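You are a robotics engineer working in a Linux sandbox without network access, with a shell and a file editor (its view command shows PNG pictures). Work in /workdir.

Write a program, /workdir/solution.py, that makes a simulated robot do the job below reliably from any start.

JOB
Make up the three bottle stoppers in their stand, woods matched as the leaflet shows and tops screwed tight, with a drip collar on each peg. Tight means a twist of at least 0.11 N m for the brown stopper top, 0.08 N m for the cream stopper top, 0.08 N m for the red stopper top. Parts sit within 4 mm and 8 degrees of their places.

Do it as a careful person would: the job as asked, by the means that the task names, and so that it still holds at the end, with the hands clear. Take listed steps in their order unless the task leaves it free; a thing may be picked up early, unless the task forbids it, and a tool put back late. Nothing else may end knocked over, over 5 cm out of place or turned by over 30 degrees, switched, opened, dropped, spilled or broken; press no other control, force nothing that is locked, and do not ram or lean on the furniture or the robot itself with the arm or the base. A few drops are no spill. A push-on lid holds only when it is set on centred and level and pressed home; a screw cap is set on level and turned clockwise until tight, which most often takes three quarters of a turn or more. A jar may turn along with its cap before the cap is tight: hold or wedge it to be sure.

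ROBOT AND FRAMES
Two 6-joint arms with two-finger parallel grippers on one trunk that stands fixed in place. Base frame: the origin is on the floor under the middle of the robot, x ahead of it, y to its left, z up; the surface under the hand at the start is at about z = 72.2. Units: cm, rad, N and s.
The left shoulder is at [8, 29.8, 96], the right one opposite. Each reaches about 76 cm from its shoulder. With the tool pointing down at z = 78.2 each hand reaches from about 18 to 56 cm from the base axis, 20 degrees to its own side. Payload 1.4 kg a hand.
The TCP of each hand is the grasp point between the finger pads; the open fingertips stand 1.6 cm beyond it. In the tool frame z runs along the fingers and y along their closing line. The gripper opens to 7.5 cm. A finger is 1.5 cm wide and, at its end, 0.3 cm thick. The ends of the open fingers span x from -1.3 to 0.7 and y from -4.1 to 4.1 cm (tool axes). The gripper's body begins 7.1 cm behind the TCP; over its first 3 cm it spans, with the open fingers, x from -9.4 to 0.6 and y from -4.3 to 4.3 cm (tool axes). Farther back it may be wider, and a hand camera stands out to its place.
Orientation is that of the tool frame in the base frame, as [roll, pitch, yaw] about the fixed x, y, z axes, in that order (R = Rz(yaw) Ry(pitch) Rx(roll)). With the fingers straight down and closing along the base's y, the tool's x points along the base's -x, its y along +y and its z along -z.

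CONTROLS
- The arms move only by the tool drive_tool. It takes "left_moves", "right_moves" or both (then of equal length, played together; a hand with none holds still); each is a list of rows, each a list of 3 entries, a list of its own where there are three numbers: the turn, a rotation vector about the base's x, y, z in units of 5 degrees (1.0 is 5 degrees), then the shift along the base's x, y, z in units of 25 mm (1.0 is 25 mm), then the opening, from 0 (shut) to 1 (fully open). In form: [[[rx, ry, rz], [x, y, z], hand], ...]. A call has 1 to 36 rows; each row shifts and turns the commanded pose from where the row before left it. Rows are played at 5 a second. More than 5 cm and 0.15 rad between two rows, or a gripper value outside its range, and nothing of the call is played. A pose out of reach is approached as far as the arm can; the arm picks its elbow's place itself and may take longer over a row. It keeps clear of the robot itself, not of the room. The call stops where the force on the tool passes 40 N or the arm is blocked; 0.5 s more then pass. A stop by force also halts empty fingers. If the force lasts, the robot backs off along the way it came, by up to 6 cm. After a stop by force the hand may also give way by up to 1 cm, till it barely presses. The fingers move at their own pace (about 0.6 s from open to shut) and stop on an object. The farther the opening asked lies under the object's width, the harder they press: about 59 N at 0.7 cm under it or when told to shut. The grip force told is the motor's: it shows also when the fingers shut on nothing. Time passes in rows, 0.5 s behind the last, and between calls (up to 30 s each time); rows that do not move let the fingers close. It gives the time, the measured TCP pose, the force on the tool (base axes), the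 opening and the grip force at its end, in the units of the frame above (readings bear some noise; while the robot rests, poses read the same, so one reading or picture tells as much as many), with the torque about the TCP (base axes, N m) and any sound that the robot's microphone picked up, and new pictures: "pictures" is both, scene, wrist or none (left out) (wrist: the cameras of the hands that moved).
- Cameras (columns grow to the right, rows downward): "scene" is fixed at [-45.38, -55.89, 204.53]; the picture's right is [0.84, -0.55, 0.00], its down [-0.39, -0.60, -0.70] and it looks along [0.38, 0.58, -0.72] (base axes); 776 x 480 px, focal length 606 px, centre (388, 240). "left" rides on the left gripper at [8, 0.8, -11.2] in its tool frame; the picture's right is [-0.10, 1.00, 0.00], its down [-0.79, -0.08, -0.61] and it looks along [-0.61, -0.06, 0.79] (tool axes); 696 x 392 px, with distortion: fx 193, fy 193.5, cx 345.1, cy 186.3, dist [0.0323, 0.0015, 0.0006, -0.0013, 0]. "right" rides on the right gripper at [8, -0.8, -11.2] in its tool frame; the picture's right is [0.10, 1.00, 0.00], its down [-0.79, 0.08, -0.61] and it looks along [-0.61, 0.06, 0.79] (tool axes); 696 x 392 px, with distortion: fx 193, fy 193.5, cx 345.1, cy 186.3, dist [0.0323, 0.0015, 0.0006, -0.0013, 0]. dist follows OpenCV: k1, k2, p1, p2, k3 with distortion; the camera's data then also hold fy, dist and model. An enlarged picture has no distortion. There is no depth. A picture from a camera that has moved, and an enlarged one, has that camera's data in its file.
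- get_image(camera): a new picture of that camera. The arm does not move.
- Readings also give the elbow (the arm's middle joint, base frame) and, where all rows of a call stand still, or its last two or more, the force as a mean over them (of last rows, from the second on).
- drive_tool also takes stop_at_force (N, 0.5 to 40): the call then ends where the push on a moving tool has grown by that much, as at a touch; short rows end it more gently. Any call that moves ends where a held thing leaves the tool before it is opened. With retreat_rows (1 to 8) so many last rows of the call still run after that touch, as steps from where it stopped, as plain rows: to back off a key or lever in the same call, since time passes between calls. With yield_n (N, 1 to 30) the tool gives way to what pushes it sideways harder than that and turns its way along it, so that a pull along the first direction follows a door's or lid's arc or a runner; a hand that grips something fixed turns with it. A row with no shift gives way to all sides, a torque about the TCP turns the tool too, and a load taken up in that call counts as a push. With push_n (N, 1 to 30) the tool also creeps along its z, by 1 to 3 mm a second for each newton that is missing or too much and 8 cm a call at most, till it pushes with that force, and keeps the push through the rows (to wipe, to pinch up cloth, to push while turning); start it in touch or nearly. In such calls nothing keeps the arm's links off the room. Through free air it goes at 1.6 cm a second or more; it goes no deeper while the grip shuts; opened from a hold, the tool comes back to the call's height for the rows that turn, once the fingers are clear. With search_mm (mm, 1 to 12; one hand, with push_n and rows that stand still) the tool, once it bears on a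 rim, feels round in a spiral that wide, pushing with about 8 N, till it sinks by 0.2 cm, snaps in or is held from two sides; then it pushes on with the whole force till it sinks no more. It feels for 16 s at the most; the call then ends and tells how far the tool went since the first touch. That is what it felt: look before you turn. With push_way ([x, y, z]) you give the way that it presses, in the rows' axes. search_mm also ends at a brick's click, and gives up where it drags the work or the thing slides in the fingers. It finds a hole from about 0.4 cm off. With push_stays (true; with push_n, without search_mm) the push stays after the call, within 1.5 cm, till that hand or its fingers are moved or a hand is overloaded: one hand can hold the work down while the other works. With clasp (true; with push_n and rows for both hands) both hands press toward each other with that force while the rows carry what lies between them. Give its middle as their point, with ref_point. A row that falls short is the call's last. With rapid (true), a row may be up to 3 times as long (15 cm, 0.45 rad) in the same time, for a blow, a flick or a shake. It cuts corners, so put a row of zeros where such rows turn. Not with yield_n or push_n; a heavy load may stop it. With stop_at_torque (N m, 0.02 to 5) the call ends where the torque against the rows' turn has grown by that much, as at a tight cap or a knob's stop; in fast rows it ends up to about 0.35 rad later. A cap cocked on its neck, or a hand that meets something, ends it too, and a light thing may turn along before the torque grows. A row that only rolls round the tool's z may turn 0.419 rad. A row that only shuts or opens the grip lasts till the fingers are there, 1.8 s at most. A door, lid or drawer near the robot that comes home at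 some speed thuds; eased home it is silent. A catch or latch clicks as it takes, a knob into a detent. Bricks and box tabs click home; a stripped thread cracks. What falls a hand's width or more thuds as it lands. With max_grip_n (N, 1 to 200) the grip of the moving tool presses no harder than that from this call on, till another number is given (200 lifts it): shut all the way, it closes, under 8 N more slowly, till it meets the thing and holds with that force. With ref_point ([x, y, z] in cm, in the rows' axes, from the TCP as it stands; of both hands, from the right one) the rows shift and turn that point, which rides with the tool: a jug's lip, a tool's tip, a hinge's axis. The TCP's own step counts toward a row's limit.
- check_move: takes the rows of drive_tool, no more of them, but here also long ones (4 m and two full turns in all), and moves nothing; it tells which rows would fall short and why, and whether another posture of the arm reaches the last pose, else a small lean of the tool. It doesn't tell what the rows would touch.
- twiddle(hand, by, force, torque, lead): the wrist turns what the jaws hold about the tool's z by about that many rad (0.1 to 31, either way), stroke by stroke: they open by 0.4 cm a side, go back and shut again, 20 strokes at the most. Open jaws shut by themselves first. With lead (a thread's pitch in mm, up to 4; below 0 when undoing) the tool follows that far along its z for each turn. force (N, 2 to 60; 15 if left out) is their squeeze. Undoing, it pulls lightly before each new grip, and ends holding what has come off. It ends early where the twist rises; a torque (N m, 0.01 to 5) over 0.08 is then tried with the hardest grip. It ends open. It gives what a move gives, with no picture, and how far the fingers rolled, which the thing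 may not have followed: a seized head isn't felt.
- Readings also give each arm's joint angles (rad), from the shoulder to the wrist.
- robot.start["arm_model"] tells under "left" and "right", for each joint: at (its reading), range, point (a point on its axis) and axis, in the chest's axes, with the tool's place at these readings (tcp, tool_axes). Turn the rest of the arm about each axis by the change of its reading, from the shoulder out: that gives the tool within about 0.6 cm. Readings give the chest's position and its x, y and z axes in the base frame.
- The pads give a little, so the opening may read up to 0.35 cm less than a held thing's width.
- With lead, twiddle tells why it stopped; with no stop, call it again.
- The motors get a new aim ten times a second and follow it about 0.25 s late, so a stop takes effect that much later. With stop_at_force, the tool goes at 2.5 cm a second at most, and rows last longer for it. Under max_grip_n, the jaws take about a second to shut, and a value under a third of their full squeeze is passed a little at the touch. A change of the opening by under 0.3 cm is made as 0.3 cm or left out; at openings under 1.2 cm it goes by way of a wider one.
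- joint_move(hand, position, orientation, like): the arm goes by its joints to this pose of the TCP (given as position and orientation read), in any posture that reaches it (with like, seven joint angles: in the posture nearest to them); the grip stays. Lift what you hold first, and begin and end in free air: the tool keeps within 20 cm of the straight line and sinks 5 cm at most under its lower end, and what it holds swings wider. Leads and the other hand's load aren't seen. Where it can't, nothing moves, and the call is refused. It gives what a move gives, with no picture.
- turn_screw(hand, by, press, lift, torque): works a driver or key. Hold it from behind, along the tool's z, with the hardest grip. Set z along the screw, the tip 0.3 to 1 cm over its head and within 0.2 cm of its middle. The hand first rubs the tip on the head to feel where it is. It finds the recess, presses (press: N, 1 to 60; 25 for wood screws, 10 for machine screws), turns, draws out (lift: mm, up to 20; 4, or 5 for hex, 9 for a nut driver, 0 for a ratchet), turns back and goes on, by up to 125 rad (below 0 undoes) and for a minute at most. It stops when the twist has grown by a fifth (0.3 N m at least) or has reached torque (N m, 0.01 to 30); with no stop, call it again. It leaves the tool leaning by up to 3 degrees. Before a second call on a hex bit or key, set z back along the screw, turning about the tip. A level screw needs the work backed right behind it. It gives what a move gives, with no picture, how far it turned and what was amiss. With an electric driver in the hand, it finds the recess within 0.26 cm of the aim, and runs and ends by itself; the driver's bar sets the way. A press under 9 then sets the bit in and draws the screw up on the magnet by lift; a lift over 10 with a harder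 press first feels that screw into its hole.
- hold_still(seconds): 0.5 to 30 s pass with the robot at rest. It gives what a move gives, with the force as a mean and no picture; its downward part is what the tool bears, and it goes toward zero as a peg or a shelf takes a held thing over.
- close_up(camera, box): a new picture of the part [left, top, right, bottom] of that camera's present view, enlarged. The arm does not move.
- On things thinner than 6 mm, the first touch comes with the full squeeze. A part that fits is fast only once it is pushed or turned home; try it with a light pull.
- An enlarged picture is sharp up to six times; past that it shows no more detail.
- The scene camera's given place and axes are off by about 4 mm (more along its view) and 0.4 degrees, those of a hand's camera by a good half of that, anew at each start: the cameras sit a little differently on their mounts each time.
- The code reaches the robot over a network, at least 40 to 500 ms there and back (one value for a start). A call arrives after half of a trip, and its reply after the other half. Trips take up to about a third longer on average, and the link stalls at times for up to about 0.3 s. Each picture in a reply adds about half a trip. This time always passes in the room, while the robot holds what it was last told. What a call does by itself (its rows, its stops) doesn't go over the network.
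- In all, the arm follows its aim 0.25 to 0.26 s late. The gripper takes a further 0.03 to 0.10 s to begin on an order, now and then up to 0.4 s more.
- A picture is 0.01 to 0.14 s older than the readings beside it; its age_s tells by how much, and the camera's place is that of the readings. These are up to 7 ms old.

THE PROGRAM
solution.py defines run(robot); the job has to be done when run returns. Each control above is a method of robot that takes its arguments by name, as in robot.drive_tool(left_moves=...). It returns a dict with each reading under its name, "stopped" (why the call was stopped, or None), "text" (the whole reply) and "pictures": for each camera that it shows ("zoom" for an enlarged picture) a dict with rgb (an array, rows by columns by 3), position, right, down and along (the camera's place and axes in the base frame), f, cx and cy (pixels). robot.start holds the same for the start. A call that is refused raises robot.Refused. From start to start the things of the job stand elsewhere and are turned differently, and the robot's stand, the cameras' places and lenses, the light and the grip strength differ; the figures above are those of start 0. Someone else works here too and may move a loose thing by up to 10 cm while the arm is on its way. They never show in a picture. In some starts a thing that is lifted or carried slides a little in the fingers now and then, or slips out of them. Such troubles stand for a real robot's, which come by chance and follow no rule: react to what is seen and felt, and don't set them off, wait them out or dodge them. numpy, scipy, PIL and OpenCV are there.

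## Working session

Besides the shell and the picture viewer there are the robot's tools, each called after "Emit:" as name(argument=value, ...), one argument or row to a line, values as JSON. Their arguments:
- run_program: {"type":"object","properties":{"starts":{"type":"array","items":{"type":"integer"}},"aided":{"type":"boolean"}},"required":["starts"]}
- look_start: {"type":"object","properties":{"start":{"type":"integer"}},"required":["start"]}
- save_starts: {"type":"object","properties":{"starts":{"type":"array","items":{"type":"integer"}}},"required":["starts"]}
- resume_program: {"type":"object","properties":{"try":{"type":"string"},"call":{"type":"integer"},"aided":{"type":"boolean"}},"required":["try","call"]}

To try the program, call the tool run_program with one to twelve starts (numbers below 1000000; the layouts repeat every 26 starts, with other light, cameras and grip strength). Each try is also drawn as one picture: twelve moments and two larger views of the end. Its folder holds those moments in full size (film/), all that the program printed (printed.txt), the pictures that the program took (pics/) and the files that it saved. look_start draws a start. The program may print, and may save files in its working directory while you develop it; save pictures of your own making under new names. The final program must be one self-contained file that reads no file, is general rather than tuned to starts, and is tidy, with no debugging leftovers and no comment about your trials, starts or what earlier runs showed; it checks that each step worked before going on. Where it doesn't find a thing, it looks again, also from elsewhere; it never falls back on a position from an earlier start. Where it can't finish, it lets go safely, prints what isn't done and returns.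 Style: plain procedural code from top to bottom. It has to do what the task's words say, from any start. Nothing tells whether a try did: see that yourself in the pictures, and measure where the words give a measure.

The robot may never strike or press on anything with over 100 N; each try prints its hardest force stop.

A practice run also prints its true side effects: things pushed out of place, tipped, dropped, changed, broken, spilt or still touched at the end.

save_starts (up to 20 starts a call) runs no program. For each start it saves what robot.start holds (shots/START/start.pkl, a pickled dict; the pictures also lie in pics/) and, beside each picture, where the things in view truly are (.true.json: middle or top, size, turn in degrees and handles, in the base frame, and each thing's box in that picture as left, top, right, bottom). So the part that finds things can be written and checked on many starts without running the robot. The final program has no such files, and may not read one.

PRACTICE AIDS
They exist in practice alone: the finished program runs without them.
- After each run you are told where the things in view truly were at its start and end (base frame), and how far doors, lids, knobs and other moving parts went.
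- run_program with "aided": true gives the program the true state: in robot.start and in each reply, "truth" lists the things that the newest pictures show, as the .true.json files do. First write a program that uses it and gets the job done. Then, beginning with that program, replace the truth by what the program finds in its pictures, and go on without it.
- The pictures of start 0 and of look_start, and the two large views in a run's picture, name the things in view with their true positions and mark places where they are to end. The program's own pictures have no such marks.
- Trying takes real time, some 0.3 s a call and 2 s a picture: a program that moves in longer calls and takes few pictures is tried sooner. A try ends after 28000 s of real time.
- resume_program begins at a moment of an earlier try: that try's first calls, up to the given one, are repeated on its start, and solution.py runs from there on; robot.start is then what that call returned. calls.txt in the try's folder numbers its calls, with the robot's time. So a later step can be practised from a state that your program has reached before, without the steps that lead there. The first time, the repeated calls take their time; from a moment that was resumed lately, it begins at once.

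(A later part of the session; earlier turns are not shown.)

```bash
cd /workdir && ls runs/047_start138 | head -20; cat runs/047_start138/printed.txt; grep -n -i "twiddle\|torque" runs/047_start138/calls.txt | cut -c1-220 | head -60; cat src/h_screwing.py
```

```text
calls.txt
film
film.png
pics
printed.txt
solution.py
Trying again: the cream top does not go on.
Taking hold of the cone again: the right arm was stopped: stopped in row 5 (right hand): the held thing left the tool; the commanded pose is now the measured one.
All three stoppers are made up and tight, and both collars are on their pegs.
# ---------------------------------------------------------------- screwing a top on

# How far up the cone the turning hand has its TCP, how far it rolls either way (rad), and the thread's pitch.
CHUCK = 3.05
SWEEP = 1.5
PITCH = 0.15
# The width of the cone's flange, and the openings that clear a cone and a top.
FLANGE = 2.48
CLEAR_OF_CONE = 4.5
CLEAR_OF_TOP = 4.8
# Where a top's waist has to lie, in tool axes, so that a twist does not work it out of the fingers.
DEEP = np.array([-0.2, 0.0, 0.7])
# The twist (N m) that the arms have to feel; it leaves a margin over what the job asks for.
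TIGHT = 0.18


def start_thread(hand, entry):
    """Turns the held top clockwise on its stud as far as the hand can go, pressing lightly."""
    arm = arms[hand]
    foot = foot_of_held(hand)
    tool = shifted(tool_pose(hand), (entry - foot) * (1, 1, 0))
    centre = np.r_[entry[:2], foot[2]]
    poses = compose((centre, about_z(-np.radians(np.arange(0, 121, 5)))), shifted(tool, -centre))
    free = np.isfinite(pose_costs(hand, poses, arm['width'], [])[0])
    free[STROKE // 5:] &= joint_room(rough_joints(hand, poses))[STROKE // 5:] > 0.1
    count = max(np.r_[free, False].argmin(), 8)
    drive(hand, [pressing(hand, pose, centre, -3 * UP) for pose in zip(poses[0][:count], poses[1][:count])], 0.7)
    dev_log('stroke', 5 * (count - 1), foot_of_held(hand) - entry)  #dev
    drive(hand, [reach(hand, (poses[0][count - 1], poses[1][count - 1]))[1]], rests=0)


def regrip(hand, pose):
    """Takes the held top anew, deep between the pads, while something else bears it at a pose."""
    arm = arms[hand]
    shape = arm['held']['shape']
    grip(hand, CLEAR_OF_TOP)
    steer(hand, DEEP, waist(shape, pose), (0, 0))
    grip(hand, 0, GRIP)
    dev_log('REGRIP', waist(shape, arm['hold']), '->', waist(shape, compose(inverse(tool_pose(hand)), pose)), arm['width'])  #dev
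    if arm['width'] < EMPTY:
        raise Trouble(f"the fingers did not close on the {title(arm['held'])}")
    arm['hold'] = centred(shape, compose(inverse(tool_pose(hand)), pose))


def cone_came_along(hand, place):
    """Looks whether the cone and ring hang on the lifted top; if so, they are one loose stopper from then on."""
    arm = arms[hand]
    top, below = arm['held'], stack_at(place)
    shape = f"loose {top['wood']} stopper"
    hold = compose(arm['hold'], (-TOP_HEIGHTS[shape][1] * UP, np.eye(3)))
    view = look(hand)
    zoom = enlarge(view, 'cone', shifted(seat_pose('cone', place), 3 * UP))
    shares = []
    for pose in (compose(view['tool'], hold), seat_pose('cone', place)):
        things = [('cone', pose), ('ring', compose(pose, ((SEATED['ring'] - SEATED['cone']) * UP, np.eye(3)))),
                  (top['shape'], compose(view['tool'], arm['hold']))]
        shares.append([fit_part(*thing, [unmasked(zoom)], pose_doubt(0.1, 0.03), (0.25, 0.2, 0.15, 0.1),
                                [other for other in things if other is not thing])[1] for thing in things[:2]])
    dev_log('LIFTED?', np.array(shares).ravel(), dev_miss(dict(shape='cone'), compose(view['tool'], hold)))  #dev
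    dev_shot('lifted', zoom, [('cone', compose(view['tool'], hold))])  #dev
    if sum(shares[0]) < sum(shares[1]):
        return False
    stopper = dict(shape=shape, wood=top['wood'], pose=None, place=None, sure=True)
    world['parts'] = [part for part in world['parts'] if not among(part, below + [top])] + [stopper]
    arm.update(held=stopper, hold=hold)
    return True


def screw_on(hand, place, tool):
    """Starts the held top on its stud till the cone hangs on it."""
    arm = arms[hand]
    for _ in range(4):
        start_thread(hand, insert(hand, place, tool))
        if np.linalg.norm(waist(arm['held']['shape'], arm['hold']) - DEEP) > 0.6:
            regrip(hand, compose(tool_pose(hand), arm['hold']))
        drive(hand, [reach(hand, shifted(tool_pose(hand), HOVER * UP))[1]], 0.25, rests=0)
        if cone_came_along(hand, place):
            return
    raise Trouble(f"the {title(arm['held'])} does not take on its thread")


def choose_meeting(holder):
    """Poses in mid air for both hands, such that the one at the cone can roll far either way."""
    turner = OTHER[holder]
    places = np.array(list(itertools.product(range(32, 45, 4), range(-10, 11, 4), (100, 105, 110), range(-100, -39, 10),
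                                             range(60, 101, 10))), float)
    readings = places[:, :3] * (1, SIDE[turner], 1), tool_axes(places[:, 3] * SIDE[turner], places[:, 4])
    grasps = compose(correction(turner, arms[turner]['q']), readings)
    rolled = [rough_joints(turner, (grasps[0], grasps[1] @ about_z(angle))) for angle in np.linspace(-SWEEP, SWEEP, 9)]
    room = np.min([joint_room(q) for q in rolled], 0)
    cones = grasps[0][:, None] - CHUCK * grasps[1][:, None, :, 2], grasps[1][:, None]
    holds = holding_poses(arms[holder]['hold'], cones)
    merit = np.minimum(room[:, None], 1.5 * joint_room(rough_joints(holder, holds)))
    merit += 0.1 * np.min([np.minimum(q - JOINT_LOW, JOINT_HIGH - q)[:, :5].min(1) for q in rolled], 0)[:, None]
    i, j = np.unravel_index(np.nan_to_num(merit, nan=-1).argmax(), merit.shape)
    dev_log('meeting', places[i], room[i], merit[i, j])  #dev
    return (holds[0][i, j], holds[1][i, j]), (grasps[0][i], grasps[1][i])


def chuck_pose(pose, axes, back=0.0):
    """The tool pose, near to these axes, that takes a stopper by its cone from the tip."""
    axis = pose[1][:, 2]
    return pose[0] + (CHUCK - back) * axis, swing(axes[:, 2], axis) @ axes


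def reach_for_cone(turner, stopper, axes):
    """Slips the open fingers over the cone that the other hand holds out, looking twice; tells the grasp."""
    views = []
    for back in (2.0, 0.0):
        views.append(enlarge(look(turner), stopper['shape'], stopper['pose']))
        strays = itertools.product((0, -0.6, 0.6), (0, -0.6, 0.6), [0]) if back else [(0, 0, 0)]
        fits = [fit_part(stopper['shape'], shifted(stopper['pose'], axes @ stray), views, pose_doubt(0.2, 0.02))
                for stray in strays]
        pose, share, _ = max(fits, key=lambda fit: fit[1])
        dev_log('  seen', share, _, difference(stopper['pose'], pose), dev_miss(stopper, pose))  #dev
        dev_shot('meet', views[-1], [(stopper['shape'], pose)])  #dev
        if share > 0.3:
            stopper['pose'] = pose
        move(turner, chuck_pose(stopper['pose'], axes, back))
    return chuck_pose(stopper['pose'], axes)


def roll_hand(hand, grasp, start, end, pace=1.0, **options):
    """Rolls the hand about the axis of a grasp."""
    angles = np.linspace(start, end, int(abs(end - start) / 0.1) + 2)[1:]
    return drive(hand, [reach(hand, (grasp[0], grasp[1] @ about_z(angle)))[1] for angle in angles], pace, **options)


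def take_flange(turner, grasp, angle, force):
    """Shuts the fingers on the cone's flange, anew if they meet the ring or the taper; tells the grasp and reply."""
    for _ in range(4):
        reply, width = grip(turner, 0, force), arms[turner]['width']
        if abs(width - FLANGE) < 0.35:
            return grasp, reply
        dev_log('  FLANGE?', width, (tool_pose(turner)[0] - grasp[0]) @ tool_pose(turner)[1])  #dev
        if not EMPTY < width < CLEAR_OF_CONE - 0.5:
            break
        grip(turner, CLEAR_OF_CONE)
        grasp = shifted(grasp, math.copysign(0.35, FLANGE - width) * grasp[1][:, 2])
        roll_hand(turner, grasp, angle, angle, 0.4, rests=0)
    raise Trouble('the fingers did not close on the cone')


def screw_in(turner, grasp):
    """Turns the cone stroke by stroke till the fingers have twice slipped on it under a firm twist."""
    holder, arm, axis = OTHER[turner], arms[turner], grasp[1][:, 2]
    angle, firm, unloaded = 0.0, 0, None
    for stroke in range(14):
        start = 0.0 if firm else -SWEEP
        roll_hand(turner, grasp, angle, start, 2.0, rests=0, rapid=True)
        if stroke == 0:
            grasp = shifted(grasp, (grasp[0] - tool_pose(turner)[0]) @ axis * axis)
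            roll_hand(turner, grasp, start, start, 0.4, rests=0)
        (grasp, reply), angle = take_flange(turner, grasp, start, GRIP if stroke < 10 else FULL_GRIP), start
        if unloaded is None:
            unloaded = np.array(reply[holder + '_ft_torque'])
            dev_shot('chucked', enlarge(look(holder), 'cone', arms[holder]['held']['pose']), [])  #dev
        for end in [0.7] if firm else np.linspace(start, SWEEP, 4)[1:]:
            reply, angle = roll_hand(turner, grasp, angle, end, rests=0), end
            torques = reply[holder + '_ft_torque'] - unloaded - reply[turner + '_ft_torque']
            twist = torques @ arm['reading'][1][:, 2] / 2
            dev_log('  twist', stroke, twist, np.array([reply[holder + '_ft_torque'] - unloaded, reply[turner + '_ft_torque']]) @ arm['reading'][1][:, 2], 'w', arm['width'], arms[holder]['width'], (tool_pose(turner)[0] - grasp[0]) @ tool_pose(turner)[1]) if end > 0.6 or twist > 0.1 else None  #dev
            if twist > TIGHT:
                break
        grip(turner, CLEAR_OF_CONE)
        firm = firm + 1 if twist > TIGHT else 0
        if firm == 2:
            return
        if stroke < 6:
            grasp = shifted(grasp, PITCH * SWEEP / math.pi * axis)
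    raise Trouble('the top does not get tight')


def take_back(holder, stopper):
    """Takes the top again if it has left the holding hand while the other hand has the cone."""
    turner, shape = OTHER[holder], stopper['shape']
    grip(holder, 0)
    if arms[turner]['opening'] == 0 and arms[holder]['width'] < EMPTY < arms[turner]['width']:
        grip(holder, CLEAR_OF_TOP)
        pose = compose(tool_pose(turner), (-CHUCK * UP, np.eye(3)))
        zoom = unmasked(enlarge(look(holder), shape, pose))
        seen, share, _ = fit_round_about(shape, pose, [zoom], pose_doubt(0.3, 0.03))
        dev_log('TAKE BACK', share, difference(pose, seen), dev_miss(stopper, seen))  #dev
        dev_shot('back', zoom, [(shape, seen)])  #dev
        regrip(holder, seen if share > 0.3 else pose)


def meet_and_screw(turner, stopper, axes):
    """Takes hold of the cone, screws it in and draws back; tells whether the stopper got tight."""
    arms[turner]['opening'] = CLEAR_OF_CONE
    travel(turner, chuck_pose(stopper['pose'], axes, 8))
    try:
        screw_in(turner, reach_for_cone(turner, stopper, axes))
        return True
    except Trouble as trouble:
        print(f'Taking hold of the cone again: {trouble}.')
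        dev_log('MEET TROUBLE', trouble, arms[turner]['width'])  #dev
        dev_shot('mishap', photograph(OTHER[turner]), [])  #dev
        take_back(OTHER[turner], stopper)
        return False
    finally:
        grip(turner, CLEAR_OF_CONE)
        move(turner, compose(tool_pose(turner), (-9 * UP, np.eye(3))), 0.8)


def tighten(holder):
    """Holds a loose stopper out by its top while the other hand screws the cone in."""
    turner, arm = OTHER[holder], arms[holder]
    stopper, loose = arm['held'], arm['held']['shape']
    holding, grasp = choose_meeting(holder)
    grip(holder, 0)
    travel(holder, holding)
    dev_log('MEET', holder, dev_turn(holding), joint_room(arm['q']))  #dev
    for _ in range(4):
        grip(holder, 0)
        if arm['width'] < EMPTY:
            raise Trouble(f'the {title(stopper)} has left the hand')
        check_hold(holder, look(holder), 0.2)
        stopper['pose'] = compose(tool_pose(holder), arm['hold'])
        if meet_and_screw(turner, stopper, grasp[1]):
            break
    else:
        raise Trouble(f'the {title(stopper)} could not be tightened')
    stopper['shape'] = loose.replace('loose', 'tight')
    arm['hold'] = compose(arm['hold'], ((TOP_HEIGHTS[loose][1] - TOP_HEIGHTS[stopper['shape']][1]) * UP, np.eye(3)))
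    park(turner)
    stopper['pose'] = None
    check_hold(holder, look(holder), 0.15)
```

View /workdir/runs/047_start138/film.png

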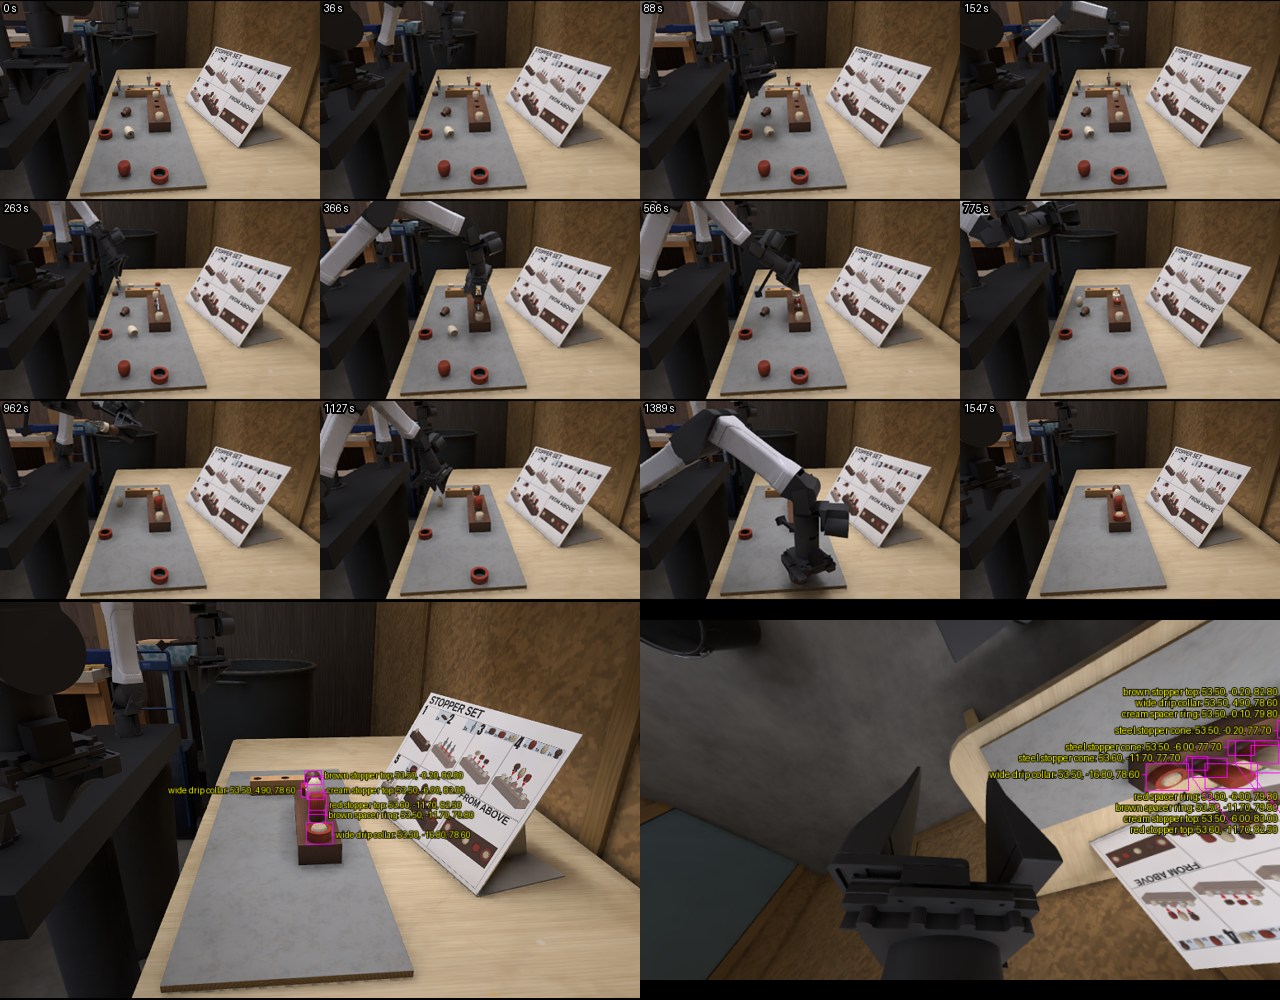

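```bash
cd /workdir && awk -F'[ \t]+' '{print}' runs/047_start138/calls.txt | sed -n '1,5p;520,640p' | cut -c1-200; cat build.py; cat exp20.py | head -60
```

```text
1 1.9 s drive_tool
2 3.5 s drive_tool
3 4.8 s hold_still
4 5.1 s get_image
5 8.1 s drive_tool
520 722.4 s close_up
521 723.6 s drive_tool
522 725.2 s drive_tool
523 726.2 s drive_tool
524 731.2 s drive_tool
525 732.2 s drive_tool
526 734.4 s drive_tool
527 735.7 s hold_still
528 736.0 s get_image
529 736.5 s close_up
530 738.4 s drive_tool
531 742.9 s drive_tool
532 743.8 s drive_tool
533 745.1 s hold_still
534 745.4 s get_image
535 745.8 s close_up
536 751.4 s drive_tool
537 752.7 s hold_still
538 753.0 s get_image
539 753.4 s close_up
540 755.6 s drive_tool
541 756.9 s hold_still
542 757.1 s get_image
543 757.6 s close_up
544 759.0 s drive_tool
545 761.0 s drive_tool
546 762.0 s drive_tool
547 763.6 s drive_tool
548 766.0 s drive_tool
549 768.4 s drive_tool
550 770.8 s drive_tool
551 772.0 s drive_tool
552 775.1 s drive_tool
553 776.6 s drive_tool
554 779.1 s drive_tool
555 781.5 s drive_tool
556 783.9 s drive_tool
557 785.0 s drive_tool
558 788.1 s drive_tool
559 789.7 s drive_tool
560 792.1 s drive_tool
561 794.5 s drive_tool
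562 796.9 s drive_tool
563 798.1 s drive_tool
564 801.1 s drive_tool
565 806.9 s drive_tool
566 809.4 s drive_tool
567 811.8 s drive_tool
568 814.2 s drive_tool
569 815.4 s drive_tool
570 818.4 s drive_tool
571 820.0 s drive_tool
572 821.2 s drive_tool
573 822.2 s drive_tool
574 823.8 s drive_tool
575 826.2 s drive_tool
576 828.6 s drive_tool
577 831.0 s drive_tool
578 832.2 s drive_tool
579 835.2 s drive_tool
580 837.0 s drive_tool
581 839.4 s drive_tool
582 841.9 s drive_tool
583 844.3 s drive_tool
584 845.5 s drive_tool
585 848.5 s drive_tool
586 850.2 s drive_tool
587 851.4 s drive_tool
588 852.3 s drive_tool
589 853.9 s drive_tool
590 856.4 s drive_tool
591 857.5 s drive_tool
592 858.7 s drive_tool
593 860.5 s drive_tool
594 862.3 s drive_tool
595 863.5 s drive_tool
596 864.5 s drive_tool
597 865.9 s drive_tool
598 871.4 s drive_tool
599 872.6 s hold_still
600 872.9 s get_image
601 873.3 s close_up
602 877.9 s drive_tool
603 879.2 s hold_still
604 879.5 s get_image
605 880.1 s close_up
606 881.0 s close_up
607 882.2 s drive_tool
608 883.5 s hold_still
609 883.7 s get_image
610 884.3 s close_up
611 885.1 s close_up
612 886.3 s drive_tool
613 887.4 s drive_tool
614 889.0 s drive_tool
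615 890.5 s drive_tool
616 891.5 s drive_tool
617 892.7 s drive_tool
618 894.3 s drive_tool
619 895.6 s hold_still
620 895.9 s get_image
621 896.4 s close_up
622 905.5 s drive_tool
623 910.2 s drive_tool
624 911.5 s hold_still
625 911.8 s get_image
626 912.4 s close_up
627 914.3 s drive_tool
628 915.5 s drive_tool
629 916.5 s drive_tool
630 918.1 s drive_tool
631 919.7 s drive_tool
632 921.0 s hold_still
633 921.3 s get_image
634 921.9 s close_up
635 926.8 s drive_tool
636 928.0 s hold_still
637 928.3 s get_image
638 928.9 s close_up
639 929.6 s close_up
640 930.8 s drive_tool
import sys, glob, re
final = '--final' in sys.argv
extra = [a for a in sys.argv[1:] if not a.startswith('--')]
text = '\n\n'.join(open(f).read().rstrip('\n') + '\n' for f in sorted(glob.glob('src/*.py')))
if final:
    text = ''.join(l for l in text.splitlines(True) if not l.rstrip().endswith('#dev'))
    text = re.sub(r'\n{4,}', '\n\n\n', text)
else:
    text += '\n\n' + open('dev.py').read()
open('core.py', 'w').write(text)
for f in extra:
    text += '\n\n' + open(f).read()
open('solution.py', 'w').write(text)
compile(text, 'solution.py', 'exec')
import ast, builtins, symtable, collections
names = collections.Counter(n.name for n in ast.parse(text).body if isinstance(n, ast.FunctionDef))
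for n, c in names.items():
    if c > 1: print('DUPLICATE', n)
top = symtable.symtable(text, 's', 'exec')
known = {s.get_name() for s in top.get_symbols() if s.is_assigned() or s.is_imported() or s.is_namespace()} | set(dir(builtins))
used = set()
def walk(t):
    for s in t.get_symbols():
        if s.is_global() and s.is_referenced():
            used.add(s.get_name())
            if s.get_name() not in known: print('UNDEFINED', s.get_name(), 'in', t.get_name())
        if t is not top and s.is_local() and s.get_name() in names and not t.get_name().startswith('dev'): print('shadows', s.get_name(), 'in', t.get_name())
    for c in t.get_children(): walk(c)
walk(top)
if final: print('unused', sorted(n for n in known - set(dir(builtins)) - used if n != 'run'))
def watch(tag):
    r = world['robot'].drive_tool(left_moves=[[[0, 0, 0], [0, 0, 0], float(arms['left']['opening'] / FULL_OPENING)]], pictures='both')
    take_readings(r)
    T = [t for t in r['truth'] if t['name'] == 'cream stopper top']
    print(tag, r['time'], 'tcp', r['left_position'], r['left_orientation'], 'w', r['left_width'], [(t['centre'], t['yaw'], t['tilt']) for t in T])
def run(robot):
    dev_resume(robot, '/workdir/runs/044_start98/s0634_red_top.pkl')
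    arm = arms['left']; arm['opening'] = 0; arm['aim'] = arm['reading']
    watch('held')
    grip('left', arm['width'] + 1.0)
    watch('open'); watch('open'); watch('open')
    for i in range(5):
        nudge('left', 1.0 * UP)
        watch('up')
```

```bash
cd /workdir && cp solution.py final47.py && cmp final47.py runs/047_start138/solution.py && cat > solution.py <<'EOF'
def run(robot):
    r = robot.get_image(camera='scene')
    for src in (robot.start, r):
        for t in src.get('truth') or []:
            print(t)
EOF
python - <<'EOF'
import json,glob
f=sorted(glob.glob('/workdir/shots/*/pics/*scene*.true.json'))[0]
print(open(f).read()[:900])
EOF
```

```text
{"time_s": 0.0, "things": [{"name": "steel stopper cone", "centre": [54.1, 33.6, 77.3], "size": [2.5, 2.5, 7.9], "yaw": -18.0, "tilt": 0, "foot_top_z": [73.4, 81.3], "box": [500, 211, 508, 230]}, {"name": "cream spacer ring", "centre": [44.3, 46.9, 74.2], "size": [3.2, 3.0, 1.6], "yaw": -46.0, "tilt": 0, "foot_top_z": [73.4, 75.0], "box": [445, 210, 455, 221]}, {"name": "steel stopper cone", "centre": [40.3, 36.2, 77.3], "size": [2.5, 2.5, 7.9], "yaw": -43.0, "tilt": 0, "foot_top_z": [73.4, 81.3], "box": [458, 224, 467, 244]}, {"name": "red spacer ring", "centre": [29.1, 31.7, 74.2], "size": [3.2, 3.0, 1.6], "yaw": 33.0, "tilt": 0, "foot_top_z": [73.4, 75.0], "box": [434, 260, 446, 272]}, {"name": "steel stopper cone", "centre": [35.2, 28.2, 77.3], "size": [2.5, 2.5, 7.9], "yaw": 175.0, "tilt": 0, "foot_top_z": [73.4, 81.3], "box": [461, 248, 470, 268]}, {"name": "brown spacer ring", "ce
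```

Emit:
resume_program(
  try="047_start138",
  call=1045,
  aided=true,
)

```text
start 138: the program ran to its end; ended at 1548 s after 1 calls; force stops 0; side effects: none; picture: runs/048_start138/film.png
truly, at the start (base frame, cm): steel stopper cone middle [34.5, 26.7, 77.3], turned 3.0 degrees; cream spacer ring middle [40.8, 31.3, 74.2], turned -113.0 degrees; steel stopper cone middle [60.9, 16.7, 77.3], turned 139.0 degrees; red spacer ring middle [56.5, 32.2, 74.2], turned 112.0 degrees; steel stopper cone middle [51.3, 32.8, 77.3], turned -104.0 degrees; brown spacer ring middle [33.2, 18.7, 74.2], turned 144.0 degrees; wide drip collar middle [34.1, -20.8, 74.4], turned 75.0 degrees; wide drip collar middle [51.5, -42.6, 74.4], turned 7.0 degrees; brown stopper top middle [40.5, -4.7, 75.1], turned -130.0 degrees; cream stopper top middle [42.2, -20.4, 75.1], turned 99.0 degrees; red stopper top middle [42.1, -40.2, 75.2], turned 39.0 degrees; stopper parts board middle [47.5, -6.0, 74.8], turned -90.0 degrees; walnut stopper stand middle [53.5, -6.0, 76.7], turned -90.0 degrees
truly, at the end (base frame, cm): steel stopper cone middle [53.5, -0.2, 77.7], turned 14.0 degrees; cream spacer ring middle [53.5, -0.1, 79.8], turned -3.0 degrees; steel stopper cone middle [53.5, -6.0, 77.7], turned -169.0 degrees; red spacer ring middle [53.6, -6.0, 79.8], turned -104.0 degrees; steel stopper cone middle [53.6, -11.7, 77.7], turned -103.0 degrees; brown spacer ring middle [53.5, -11.7, 79.8], turned -7.0 degrees; wide drip collar middle [53.5, -16.8, 78.6], turned 76.0 degrees; wide drip collar middle [53.5, 4.9, 78.6], turned 39.0 degrees; brown stopper top middle [53.5, -0.2, 82.8], turned 159.0 degrees; cream stopper top middle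 [53.5, -6.0, 83.0], turned -163.0 degrees; red stopper top middle [53.6, -11.7, 82.5], turned 112.0 degrees
z': [79.0, 80.6]}
{'name': 'steel stopper cone', 'centre': [53.6, -11.7, 77.7], 'size': [2.5, 2.5, 7.9], 'yaw': -103.0, 'tilt': 0, 'foot_top_z': [73.8, 81.7]}
{'name': 'brown spacer ring', 'centre': [53.5, -11.7, 79.8], 'size': [3.2, 3.0, 1.6], 'yaw': -7.0, 'tilt': 0, 'foot_top_z': [79.0, 80.6]}
{'name': 'wide drip collar', 'centre': [53.5, -16.8, 78.6], 'size': [4.8, 4.8, 2.0], 'yaw': 76.0, 'tilt': 0, 'foot_top_z': [77.6, 79.6]}
{'name': 'wide drip collar', 'centre': [53.5, 4.9, 78.6], 'size': [4.8, 4.8, 2.0], 'yaw': 39.0, 'tilt': 0, 'foot_top_z': [77.6, 79.6]}
{'name': 'brown stopper top', 'centre': [53.5, -0.2, 82.8], 'size': [3.6, 3.6, 4.4], 'yaw': 159.0, 'tilt': 0, 'foot_top_z': [80.6, 85.0]}
{'name': 'cream stopper top', 'centre': [53.5, -6.0, 83.0], 'size': [3.4, 3.4, 4.9], 'yaw': -163.0, 'tilt': 0, 'foot_top_z': [80.6, 85.5]}
{'name': 'red stopper top', 'centre': [53.6, -11.7, 82.5], 'size': [3.4, 3.4, 3.7], 'yaw': 112.0, 'tilt': 0, 'foot_top_z': [80.6, 84.3]}
{'name': 'steel stopper cone', 'centre': [53.5, -0.2, 77.7], 'size': [2.5, 2.5, 7.9], 'yaw': 14.0, 'tilt': 0, 'foot_top_z': [73.8, 81.7]}
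{'name': 'cream spacer ring', 'centre': [53.5, -0.1, 79.8], 'size': [3.2, 3.0, 1.6], 'yaw': -3.0, 'tilt': 0, 'foot_top_z': [79.0, 80.6]}
{'name': 'steel stopper cone', 'centre': [53.5, -6.0, 77.7], 'size': [2.5, 2.5, 7.9], 'yaw': -169.0, 'tilt': 0, 'foot_top_z': [73.8, 81.7]}
{'name': 'red spacer ring', 'centre': [53.6, -6.0, 79.8], 'size': [3.2, 3.0, 1.6], 'yaw': -104.0, 'tilt': 0, 'foot_top_z': [79.0, 80.6]}
{'name': 'steel stopper cone', 'centre': [53.6, -11.7, 77.7], 'size': [2.5, 2.5, 7.9], 'yaw': -103.0, 'tilt': 0, 'foot_top_z': [73.8, 81.7]}
{'name': 'brown spacer ring', 'centre': [53.5, -11.7, 79.8], 'size': [3.2, 3.0, 1.6], 'yaw': -7.0, 'tilt': 0, 'foot_top_z': [79.0, 80.6]}
{'name': 'wide drip collar', 'centre': [53.5, -16.8, 78.6], 'size': [4.8, 4.8, 2.0], 'yaw': 76.0, 'tilt': 0, 'foot_top_z': [77.6, 79.6]}
{'name': 'wide drip collar', 'centre': [53.5, 4.9, 78.6], 'size': [4.8, 4.8, 2.0], 'yaw': 39.0, 'tilt': 0, 'foot_top_z': [77.6, 79.6]}
{'name': 'brown stopper top', 'centre': [53.5, -0.2, 82.8], 'size': [3.6, 3.6, 4.4], 'yaw': 159.0, 'tilt': 0, 'foot_top_z': [80.6, 85.0]}
{'name': 'cream stopper top', 'centre': [53.5, -6.0, 83.0], 'size': [3.4, 3.4, 4.9], 'yaw': -163.0, 'tilt': 0, 'foot_top_z': [80.6, 85.5]}
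{'name': 'red stopper top', 'centre': [53.6, -11.7, 82.5], 'size': [3.4, 3.4, 3.7], 'yaw': 112.0, 'tilt': 0, 'foot_top_z': [80.6, 84.3]}
```

```bash
cd /workdir && grep -n "^GRIP\|^EMPTY" final47.py; cat > solution.py <<'EOF'
import numpy as np
from scipy.spatial.transform import Rotation as R
def run(robot):
    s = robot.start
    print({k: s[k] for k in s if 'width' in k or 'torque' in k or 'orientation' in k or 'position' in k})
    turner = 'left' if s['left_width'] > s['right_width'] else 'right'
    holder = 'right' if turner == 'left' else 'left'
    z = R.from_euler('xyz', s[turner + '_orientation']).as_matrix()[:, 2]
    print(turner, z)
    def go(angle, opening, n=1, **k):
        rows = [[(z * angle / n / np.radians(5)).tolist(), [0, 0, 0], opening]] * n + [[[0, 0, 0], [0, 0, 0], opening]]
        r = robot.drive_tool(pictures='both', **{turner + '_moves': rows}, **k)
        c = [t for t in r['truth'] if t['centre'][2] > 90]
        print('%.1f' % angle, r['stopped'], 'w', r[turner + '_width'], 'tq h %.2f t %.2f' % (np.dot(r[holder + '_ft_torque'], z), np.dot(r[turner + '_ft_torque'], z)),
              [(t['name'].split()[-1], t['yaw'], t['tilt']) for t in c])
    go(0, 0.6)
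    for _ in range(2):
        go(-1.4, 0.6, 12)
        go(0, 0.0, max_grip_n=40)
        for i in range(4):
            go(0.35, 0.0, 4)
        go(0, 0.6)
EOF
```

```text
1679:GRIP = 40
1680:EMPTY = 0.8
```

Emit:
resume_program(
  try="047_start138",
  call=595,
  aided=true,
)

```text
start 138: the program ran to its end; ended at 897 s after 15 calls; force stops 0; side effects: sp top2 is still touched; picture: runs/049_start138/film.png
truly, at the start (base frame, cm): steel stopper cone middle [34.5, 26.7, 77.3], turned 3.0 degrees; cream spacer ring middle [40.8, 31.3, 74.2], turned -113.0 degrees; steel stopper cone middle [60.9, 16.7, 77.3], turned 139.0 degrees; red spacer ring middle [56.5, 32.2, 74.2], turned 112.0 degrees; steel stopper cone middle [51.3, 32.8, 77.3], turned -104.0 degrees; brown spacer ring middle [33.2, 18.7, 74.2], turned 144.0 degrees; wide drip collar middle [34.1, -20.8, 74.4], turned 75.0 degrees; wide drip collar middle [51.5, -42.6, 74.4], turned 7.0 degrees; brown stopper top middle [40.5, -4.7, 75.1], turned -130.0 degrees; cream stopper top middle [42.2, -20.4, 75.1], turned 99.0 degrees; red stopper top middle [42.1, -40.2, 75.2], turned 39.0 degrees; stopper parts board middle [47.5, -6.0, 74.8], turned -90.0 degrees; walnut stopper stand middle [53.5, -6.0, 76.7], turned -90.0 degrees
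truly, at the end (base frame, cm): steel stopper cone middle [53.5, -0.2, 77.7], turned 13.0 degrees; cream spacer ring middle [53.5, -0.2, 79.8], turned 126.0 degrees; steel stopper cone middle [53.5, -6.0, 77.7], turned 146.0 degrees; red spacer ring middle [53.6, -6.0, 79.8], turned 27.0 degrees; steel stopper cone middle [30.2, -6.4, 111.1], turned -179.0 degrees; brown spacer ring middle [30.1, -8.5, 111.0], turned -1.0 degrees; wide drip collar middle [34.1, -20.8, 74.4], turned 75.0 degrees; wide drip collar middle [51.5, -42.6, 74.4], turned 7.0 degrees; brown stopper top middle [40.0, -4.3, 75.1], turned -177.0 degrees; cream stopper top middle [36.7, 4.8, 75.8], turned -115.0 degrees; red stopper top middle [30.1, -11.2, 111.2], turned 167.0 degrees; stopper parts board middle [47.5, -6.0, 74.8], turned -90.0 degrees; walnut stopper stand middle [53.5, -6.0, 76.7], turned -90.0 degrees
{'left_position': [30.58, -5.48, 111.04], 'left_orientation': [1.562, 0.888, -0.012], 'left_ft_torque': [0.0, 0.09, -0.02], 'left_width': 4.5, 'right_position': [29.45, -11.86, 111.66], 'right_orientation': [1.461, 0.349, 2.773], 'right_ft_torque': [-0.09, -0.14, 0.02], 'right_width': 3.2, 'chest position': [-0.0, 0.01, 96.01]}
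left [-0.00517554 -0.9999712   0.0055501 ]
0.0 None w 4.5 tq h 0.15 t -0.04 [('cone', -179.0, 89), ('ring', -1.0, 89), ('top', 167.0, 89)]
-1.4 None w 4.5 tq h 0.10 t -0.00 [('cone', -179.0, 89), ('ring', -1.0, 89), ('top', 167.0, 89)]
0.0 None w 2.38 tq h 0.11 t 0.00 [('cone', -179.0, 89), ('ring', -1.0, 89), ('top', 167.0, 89)]
0.3 None w 2.38 tq h 0.21 t -0.23 [('cone', -179.0, 89), ('ring', -1.0, 89), ('top', 166.0, 89)]
0.3 None w 2.38 tq h 0.25 t -0.30 [('cone', -178.0, 89), ('ring', -1.0, 89), ('top', 165.0, 89)]
0.3 None w 2.38 tq h 0.31 t -0.33 [('cone', -178.0, 89), ('ring', -1.0, 89), ('top', 165.0, 89)]
0.3 None w 2.38 tq h 0.32 t -0.29 [('cone', -178.0, 89), ('ring', -1.0, 89), ('top', 166.0, 89)]
0.0 None w 4.5 tq h 0.14 t -0.08 [('cone', -179.0, 89), ('ring', -1.0, 89), ('top', 167.0, 89)]
-1.4 None w 4.5 tq h 0.13 t -0.02 [('cone', -179.0, 89), ('ring', -1.0, 89), ('top', 167.0, 89)]
0.0 None w 2.38 tq h 0.14 t 0.02 [('cone', -179.0, 89), ('ring', -1.0, 89), ('top', 167.0, 89)]
0.3 None w 2.38 tq h 0.19 t -0.22 [('cone', -179.0, 89), ('ring', -1.0, 89), ('top', 166.0, 89)]
0.3 None w 2.38 tq h 0.25 t -0.23 [('cone', -178.0, 89), ('ring', -1.0, 89), ('top', 165.0, 89)]
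0.3 None w 2.38 tq h 0.30 t -0.30 [('cone', -178.0, 89), ('ring', -1.0, 89), ('top', 165.0, 89)]
0.3 None w 2.38 tq h 0.30 t -0.32 [('cone', -178.0, 89), ('ring', -1.0, 89), ('top', 165.0, 89)]
0.0 None w 4.5 tq h 0.14 t -0.05 [('cone', -179.0, 89), ('ring', -1.0, 89), ('top', 167.0, 89)]
```

```bash
cd /workdir && cp final47.py solution.py
cat src/i_job.py | grep -v '#dev$'
```

```text
# ---------------------------------------------------------------- the job

# How often a step is tried, and after how many troubles in all the job is given up.
ATTEMPTS = 7
TROUBLES = 35


def open_steps():
    """What is left to do: the stage on the leaflet, the place, and the parts that would serve."""
    steps = []
    for place, (ring, top) in WOODS.items():
        stoppers = [part for part in world['parts'] if kind(part['shape']) == 'stopper' and part['wood'] == top]
        stage = 2 if stoppers else len(stack_at(place))
        wanted = [('cone', 'steel'), ('ring', ring), (top + ' top', top)][stage]
        parts = [part for part in world['parts'] if (part['shape'], part['wood']) == wanted and part['place'] is None]
        if not stoppers or stoppers[0]['place'] != place or stoppers[0]['shape'].startswith('loose'):
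            steps.append((stage, place, stoppers or parts))
    collars = [part for part in world['parts'] if part['shape'] == 'collar']
    return steps + [(3, place, [part for part in collars if part['place'] is None])
                    for place in PEGS if all(part['place'] != place for part in collars)]


def choose_step(tries):
    """The stage, place and part of the easiest step of the earliest stage that can be worked on."""
    steps = [(stage, place, part) for stage, place, parts in open_steps() for part in parts
             if tries.count((stage, place)) < ATTEMPTS]
    steps = [step for step in steps if step[0] == min(stage for stage, _, _ in steps)]

    def effort(step):
        stage, place, part = step
        if part['pose'] is None:
            return math.inf
        way = plan(part, seat_pose(part['shape'], place))
        far_side_first = 0.1 * HOLES[place] * SIDE[way['hand']]
        cost = np.clip(way['cost'], 4.0, 50.0) + 0.05 * min(way['cost'], 4.0)
        return cost + far_side_first + 3 * tries.count((stage, place))

    return min(steps, key=effort) if len(steps) > 1 else (steps or [None])[0]


def do_step(place, part):
    on_its_stud = np.linalg.norm(part['pose'][0] - seat_pose(part['shape'], place)[0]) < 1
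    hand, tool = fetch(part, place)
    arm = arms[hand]
    if kind(part['shape']) == 'top' and not (on_its_stud and cone_came_along(hand, place)):
        screw_on(hand, place, tool)
    if arm['held']['shape'].startswith('loose'):
        tighten(hand)
        cost, tool = best_seating(hand, arm['held'], arm['hold'], seat_pose('stopper', place))
        if cost == math.inf:
            raise Trouble(f"the {title(arm['held'])} can't be brought to its hole as it is held")
    set_in_place(hand, place, tool)


def own_seat(part, point, within):
    """The place under a point where the part belongs and could sit, if there is one."""
    for _, place, parts in open_steps():
        if among(part, parts) and np.linalg.norm((seat_pose(part['shape'], place)[0] - point)[:2]) < within:
            return place
    return None


def lay_aside(hand):
    """Puts a held stopper back in its hole, or else the held part on a free spot, as flat as the hand can."""
    arm = arms[hand]
    part, shape = arm['held'], arm['held']['shape']
    check_hold(hand, look(hand), 0.4)
    place = own_seat(part, np.zeros(3), math.inf)
    if kind(shape) == 'stopper' and part['sure']:
        part['sure'] = False
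        cost, tool = best_seating(hand, part, arm['hold'], seat_pose(shape, place))
        if cost < math.inf:
            return set_in_place(hand, place, tool)
    for tilt in RESTS[shape] + (60, 45, 20, 0):
        stations = [{'pose': pose, 'to come': 0.0}
                    for spot in clear_spots(part)[:8] for pose in poses_on_spot(shape, spot, tilt)[::2]]
        cost, pose, tool = best_station(hand, part, arm['hold'], stations)
        if cost < math.inf:
            return put_down(hand, pose, tool)
    raise Trouble(f'there is no place to put the {title(part)} down')


def note_drop(hand):
    """Takes a part that has left the hand to be on the seat or the surface below."""
    arm = arms[hand]
    part, pose = arm['held'], compose(tool_pose(hand), arm['hold'])
    print(f'The {title(part)} slipped out of the fingers.')
    place = own_seat(part, pose[0], 1.5)
    below = np.r_[waist(part['shape'], pose)[:2], surface_height(waist(part['shape'], pose))]
    part.update(pose=poses_on_spot(part['shape'], below, RESTS[part['shape']][0])[0] if place is None
                else seat_pose(part['shape'], place), sure=False)
    arm['held'] = None


def free_hands():
    """Notes what the hands have dropped, lifts them clear and lays aside what they still hold."""
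    for hand, arm in arms.items():
        if arm['held'] is not None:
            grip(hand, 0, GRIP)
            if arm['width'] < EMPTY:
                note_drop(hand)
        elif arm['opening'] == 0:
            grip(hand, min(arm['width'] + SPARE, FULL_OPENING))
        if arm['sightings'] and tool_pose(hand)[0][2] < 14:
            arm['aim'] = arm['reading']
            lifts = [shifted(tool_pose(hand), height * UP) for height in (HOVER, 4.0, 2.5)]
            move(hand, max(lifts, key=lambda lift: min(joint_room(reach(hand, lift)[0]), 0.02)))
    for hand, arm in arms.items():
        if arm['held'] is not None:
            park(OTHER[hand])
            arm['held']['pose'] = None
            lay_aside(hand)


def find_again():
    """Looks from several sides at the parts in doubt, round about for those that are gone, then all over the board."""
    for hand in SIDE:
        parts = [part for part in world['parts']
                 if not part['sure'] and part['pose'] is not None and nearer_hand(part['pose'][0]) == hand]
        spots = [middle(part['shape'], part['pose']) for part in parts]
        views = inspect(hand, spots)
        for part, spot in zip(parts, spots):
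            part.update(place=None, sure=True)
            place = own_seat(part, spot, 1.5)
            if place is None:
                part['pose'] = None
            else:
                fit_at_seat(part, place, best_views(views, spot, 3))
        if views and lost_parts():
            recognise(views, spots)
            take_stock(hand, views)
    if lost_parts():
        survey()


def work():
    """Does step after step and checks the stand at the end; after any trouble it frees the hands and looks anew."""
    tries, troubles, in_order, checked = [], 0, False, False
    while troubles < TROUBLES:
        try:
            if not in_order:
                free_hands()
                find_again()
                in_order = True
            step = choose_step(tries)
            if step is None and checked:
                return
            if step is None:
                for part in world['parts']:
                    part['sure'] = part['place'] is None or kind(part['shape']) not in ('stopper', 'collar')
                in_order, checked = False, True
                continue
            stage, place, part = step
            tries.append((stage, place))
            checked = False
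            if part['pose'] is None:
                raise Trouble(f'the {title(part)} has not been found')
            do_step(place, part)
            world['grasp'] = None
        except (Trouble, np.linalg.LinAlgError) as trouble:
            troubles, in_order = troubles + 1, False
            world['failed'] += [world['grasp']] if world['grasp'] else []
            world['grasp'] = None
            print(f'Trying again: {trouble}.')


def finish():
    """Lets go of whatever is still held, parks both arms and tells how the job stands."""
    for _ in range(3):
        try:
            free_hands()
            for hand in SIDE:
                park(hand)
            break
        except Trouble as trouble:
            print(f'The hands are not clear yet: {trouble}.')
    for stage, place, _ in open_steps():
        print(f"Not done: the {place} {('cone', 'ring', 'top', 'collar')[stage]}.")
    if not open_steps():
        print('All three stoppers are made up and tight, and both collars are on their pegs.')


def run(robot):
    begin(robot)
    work()
    finish()
```

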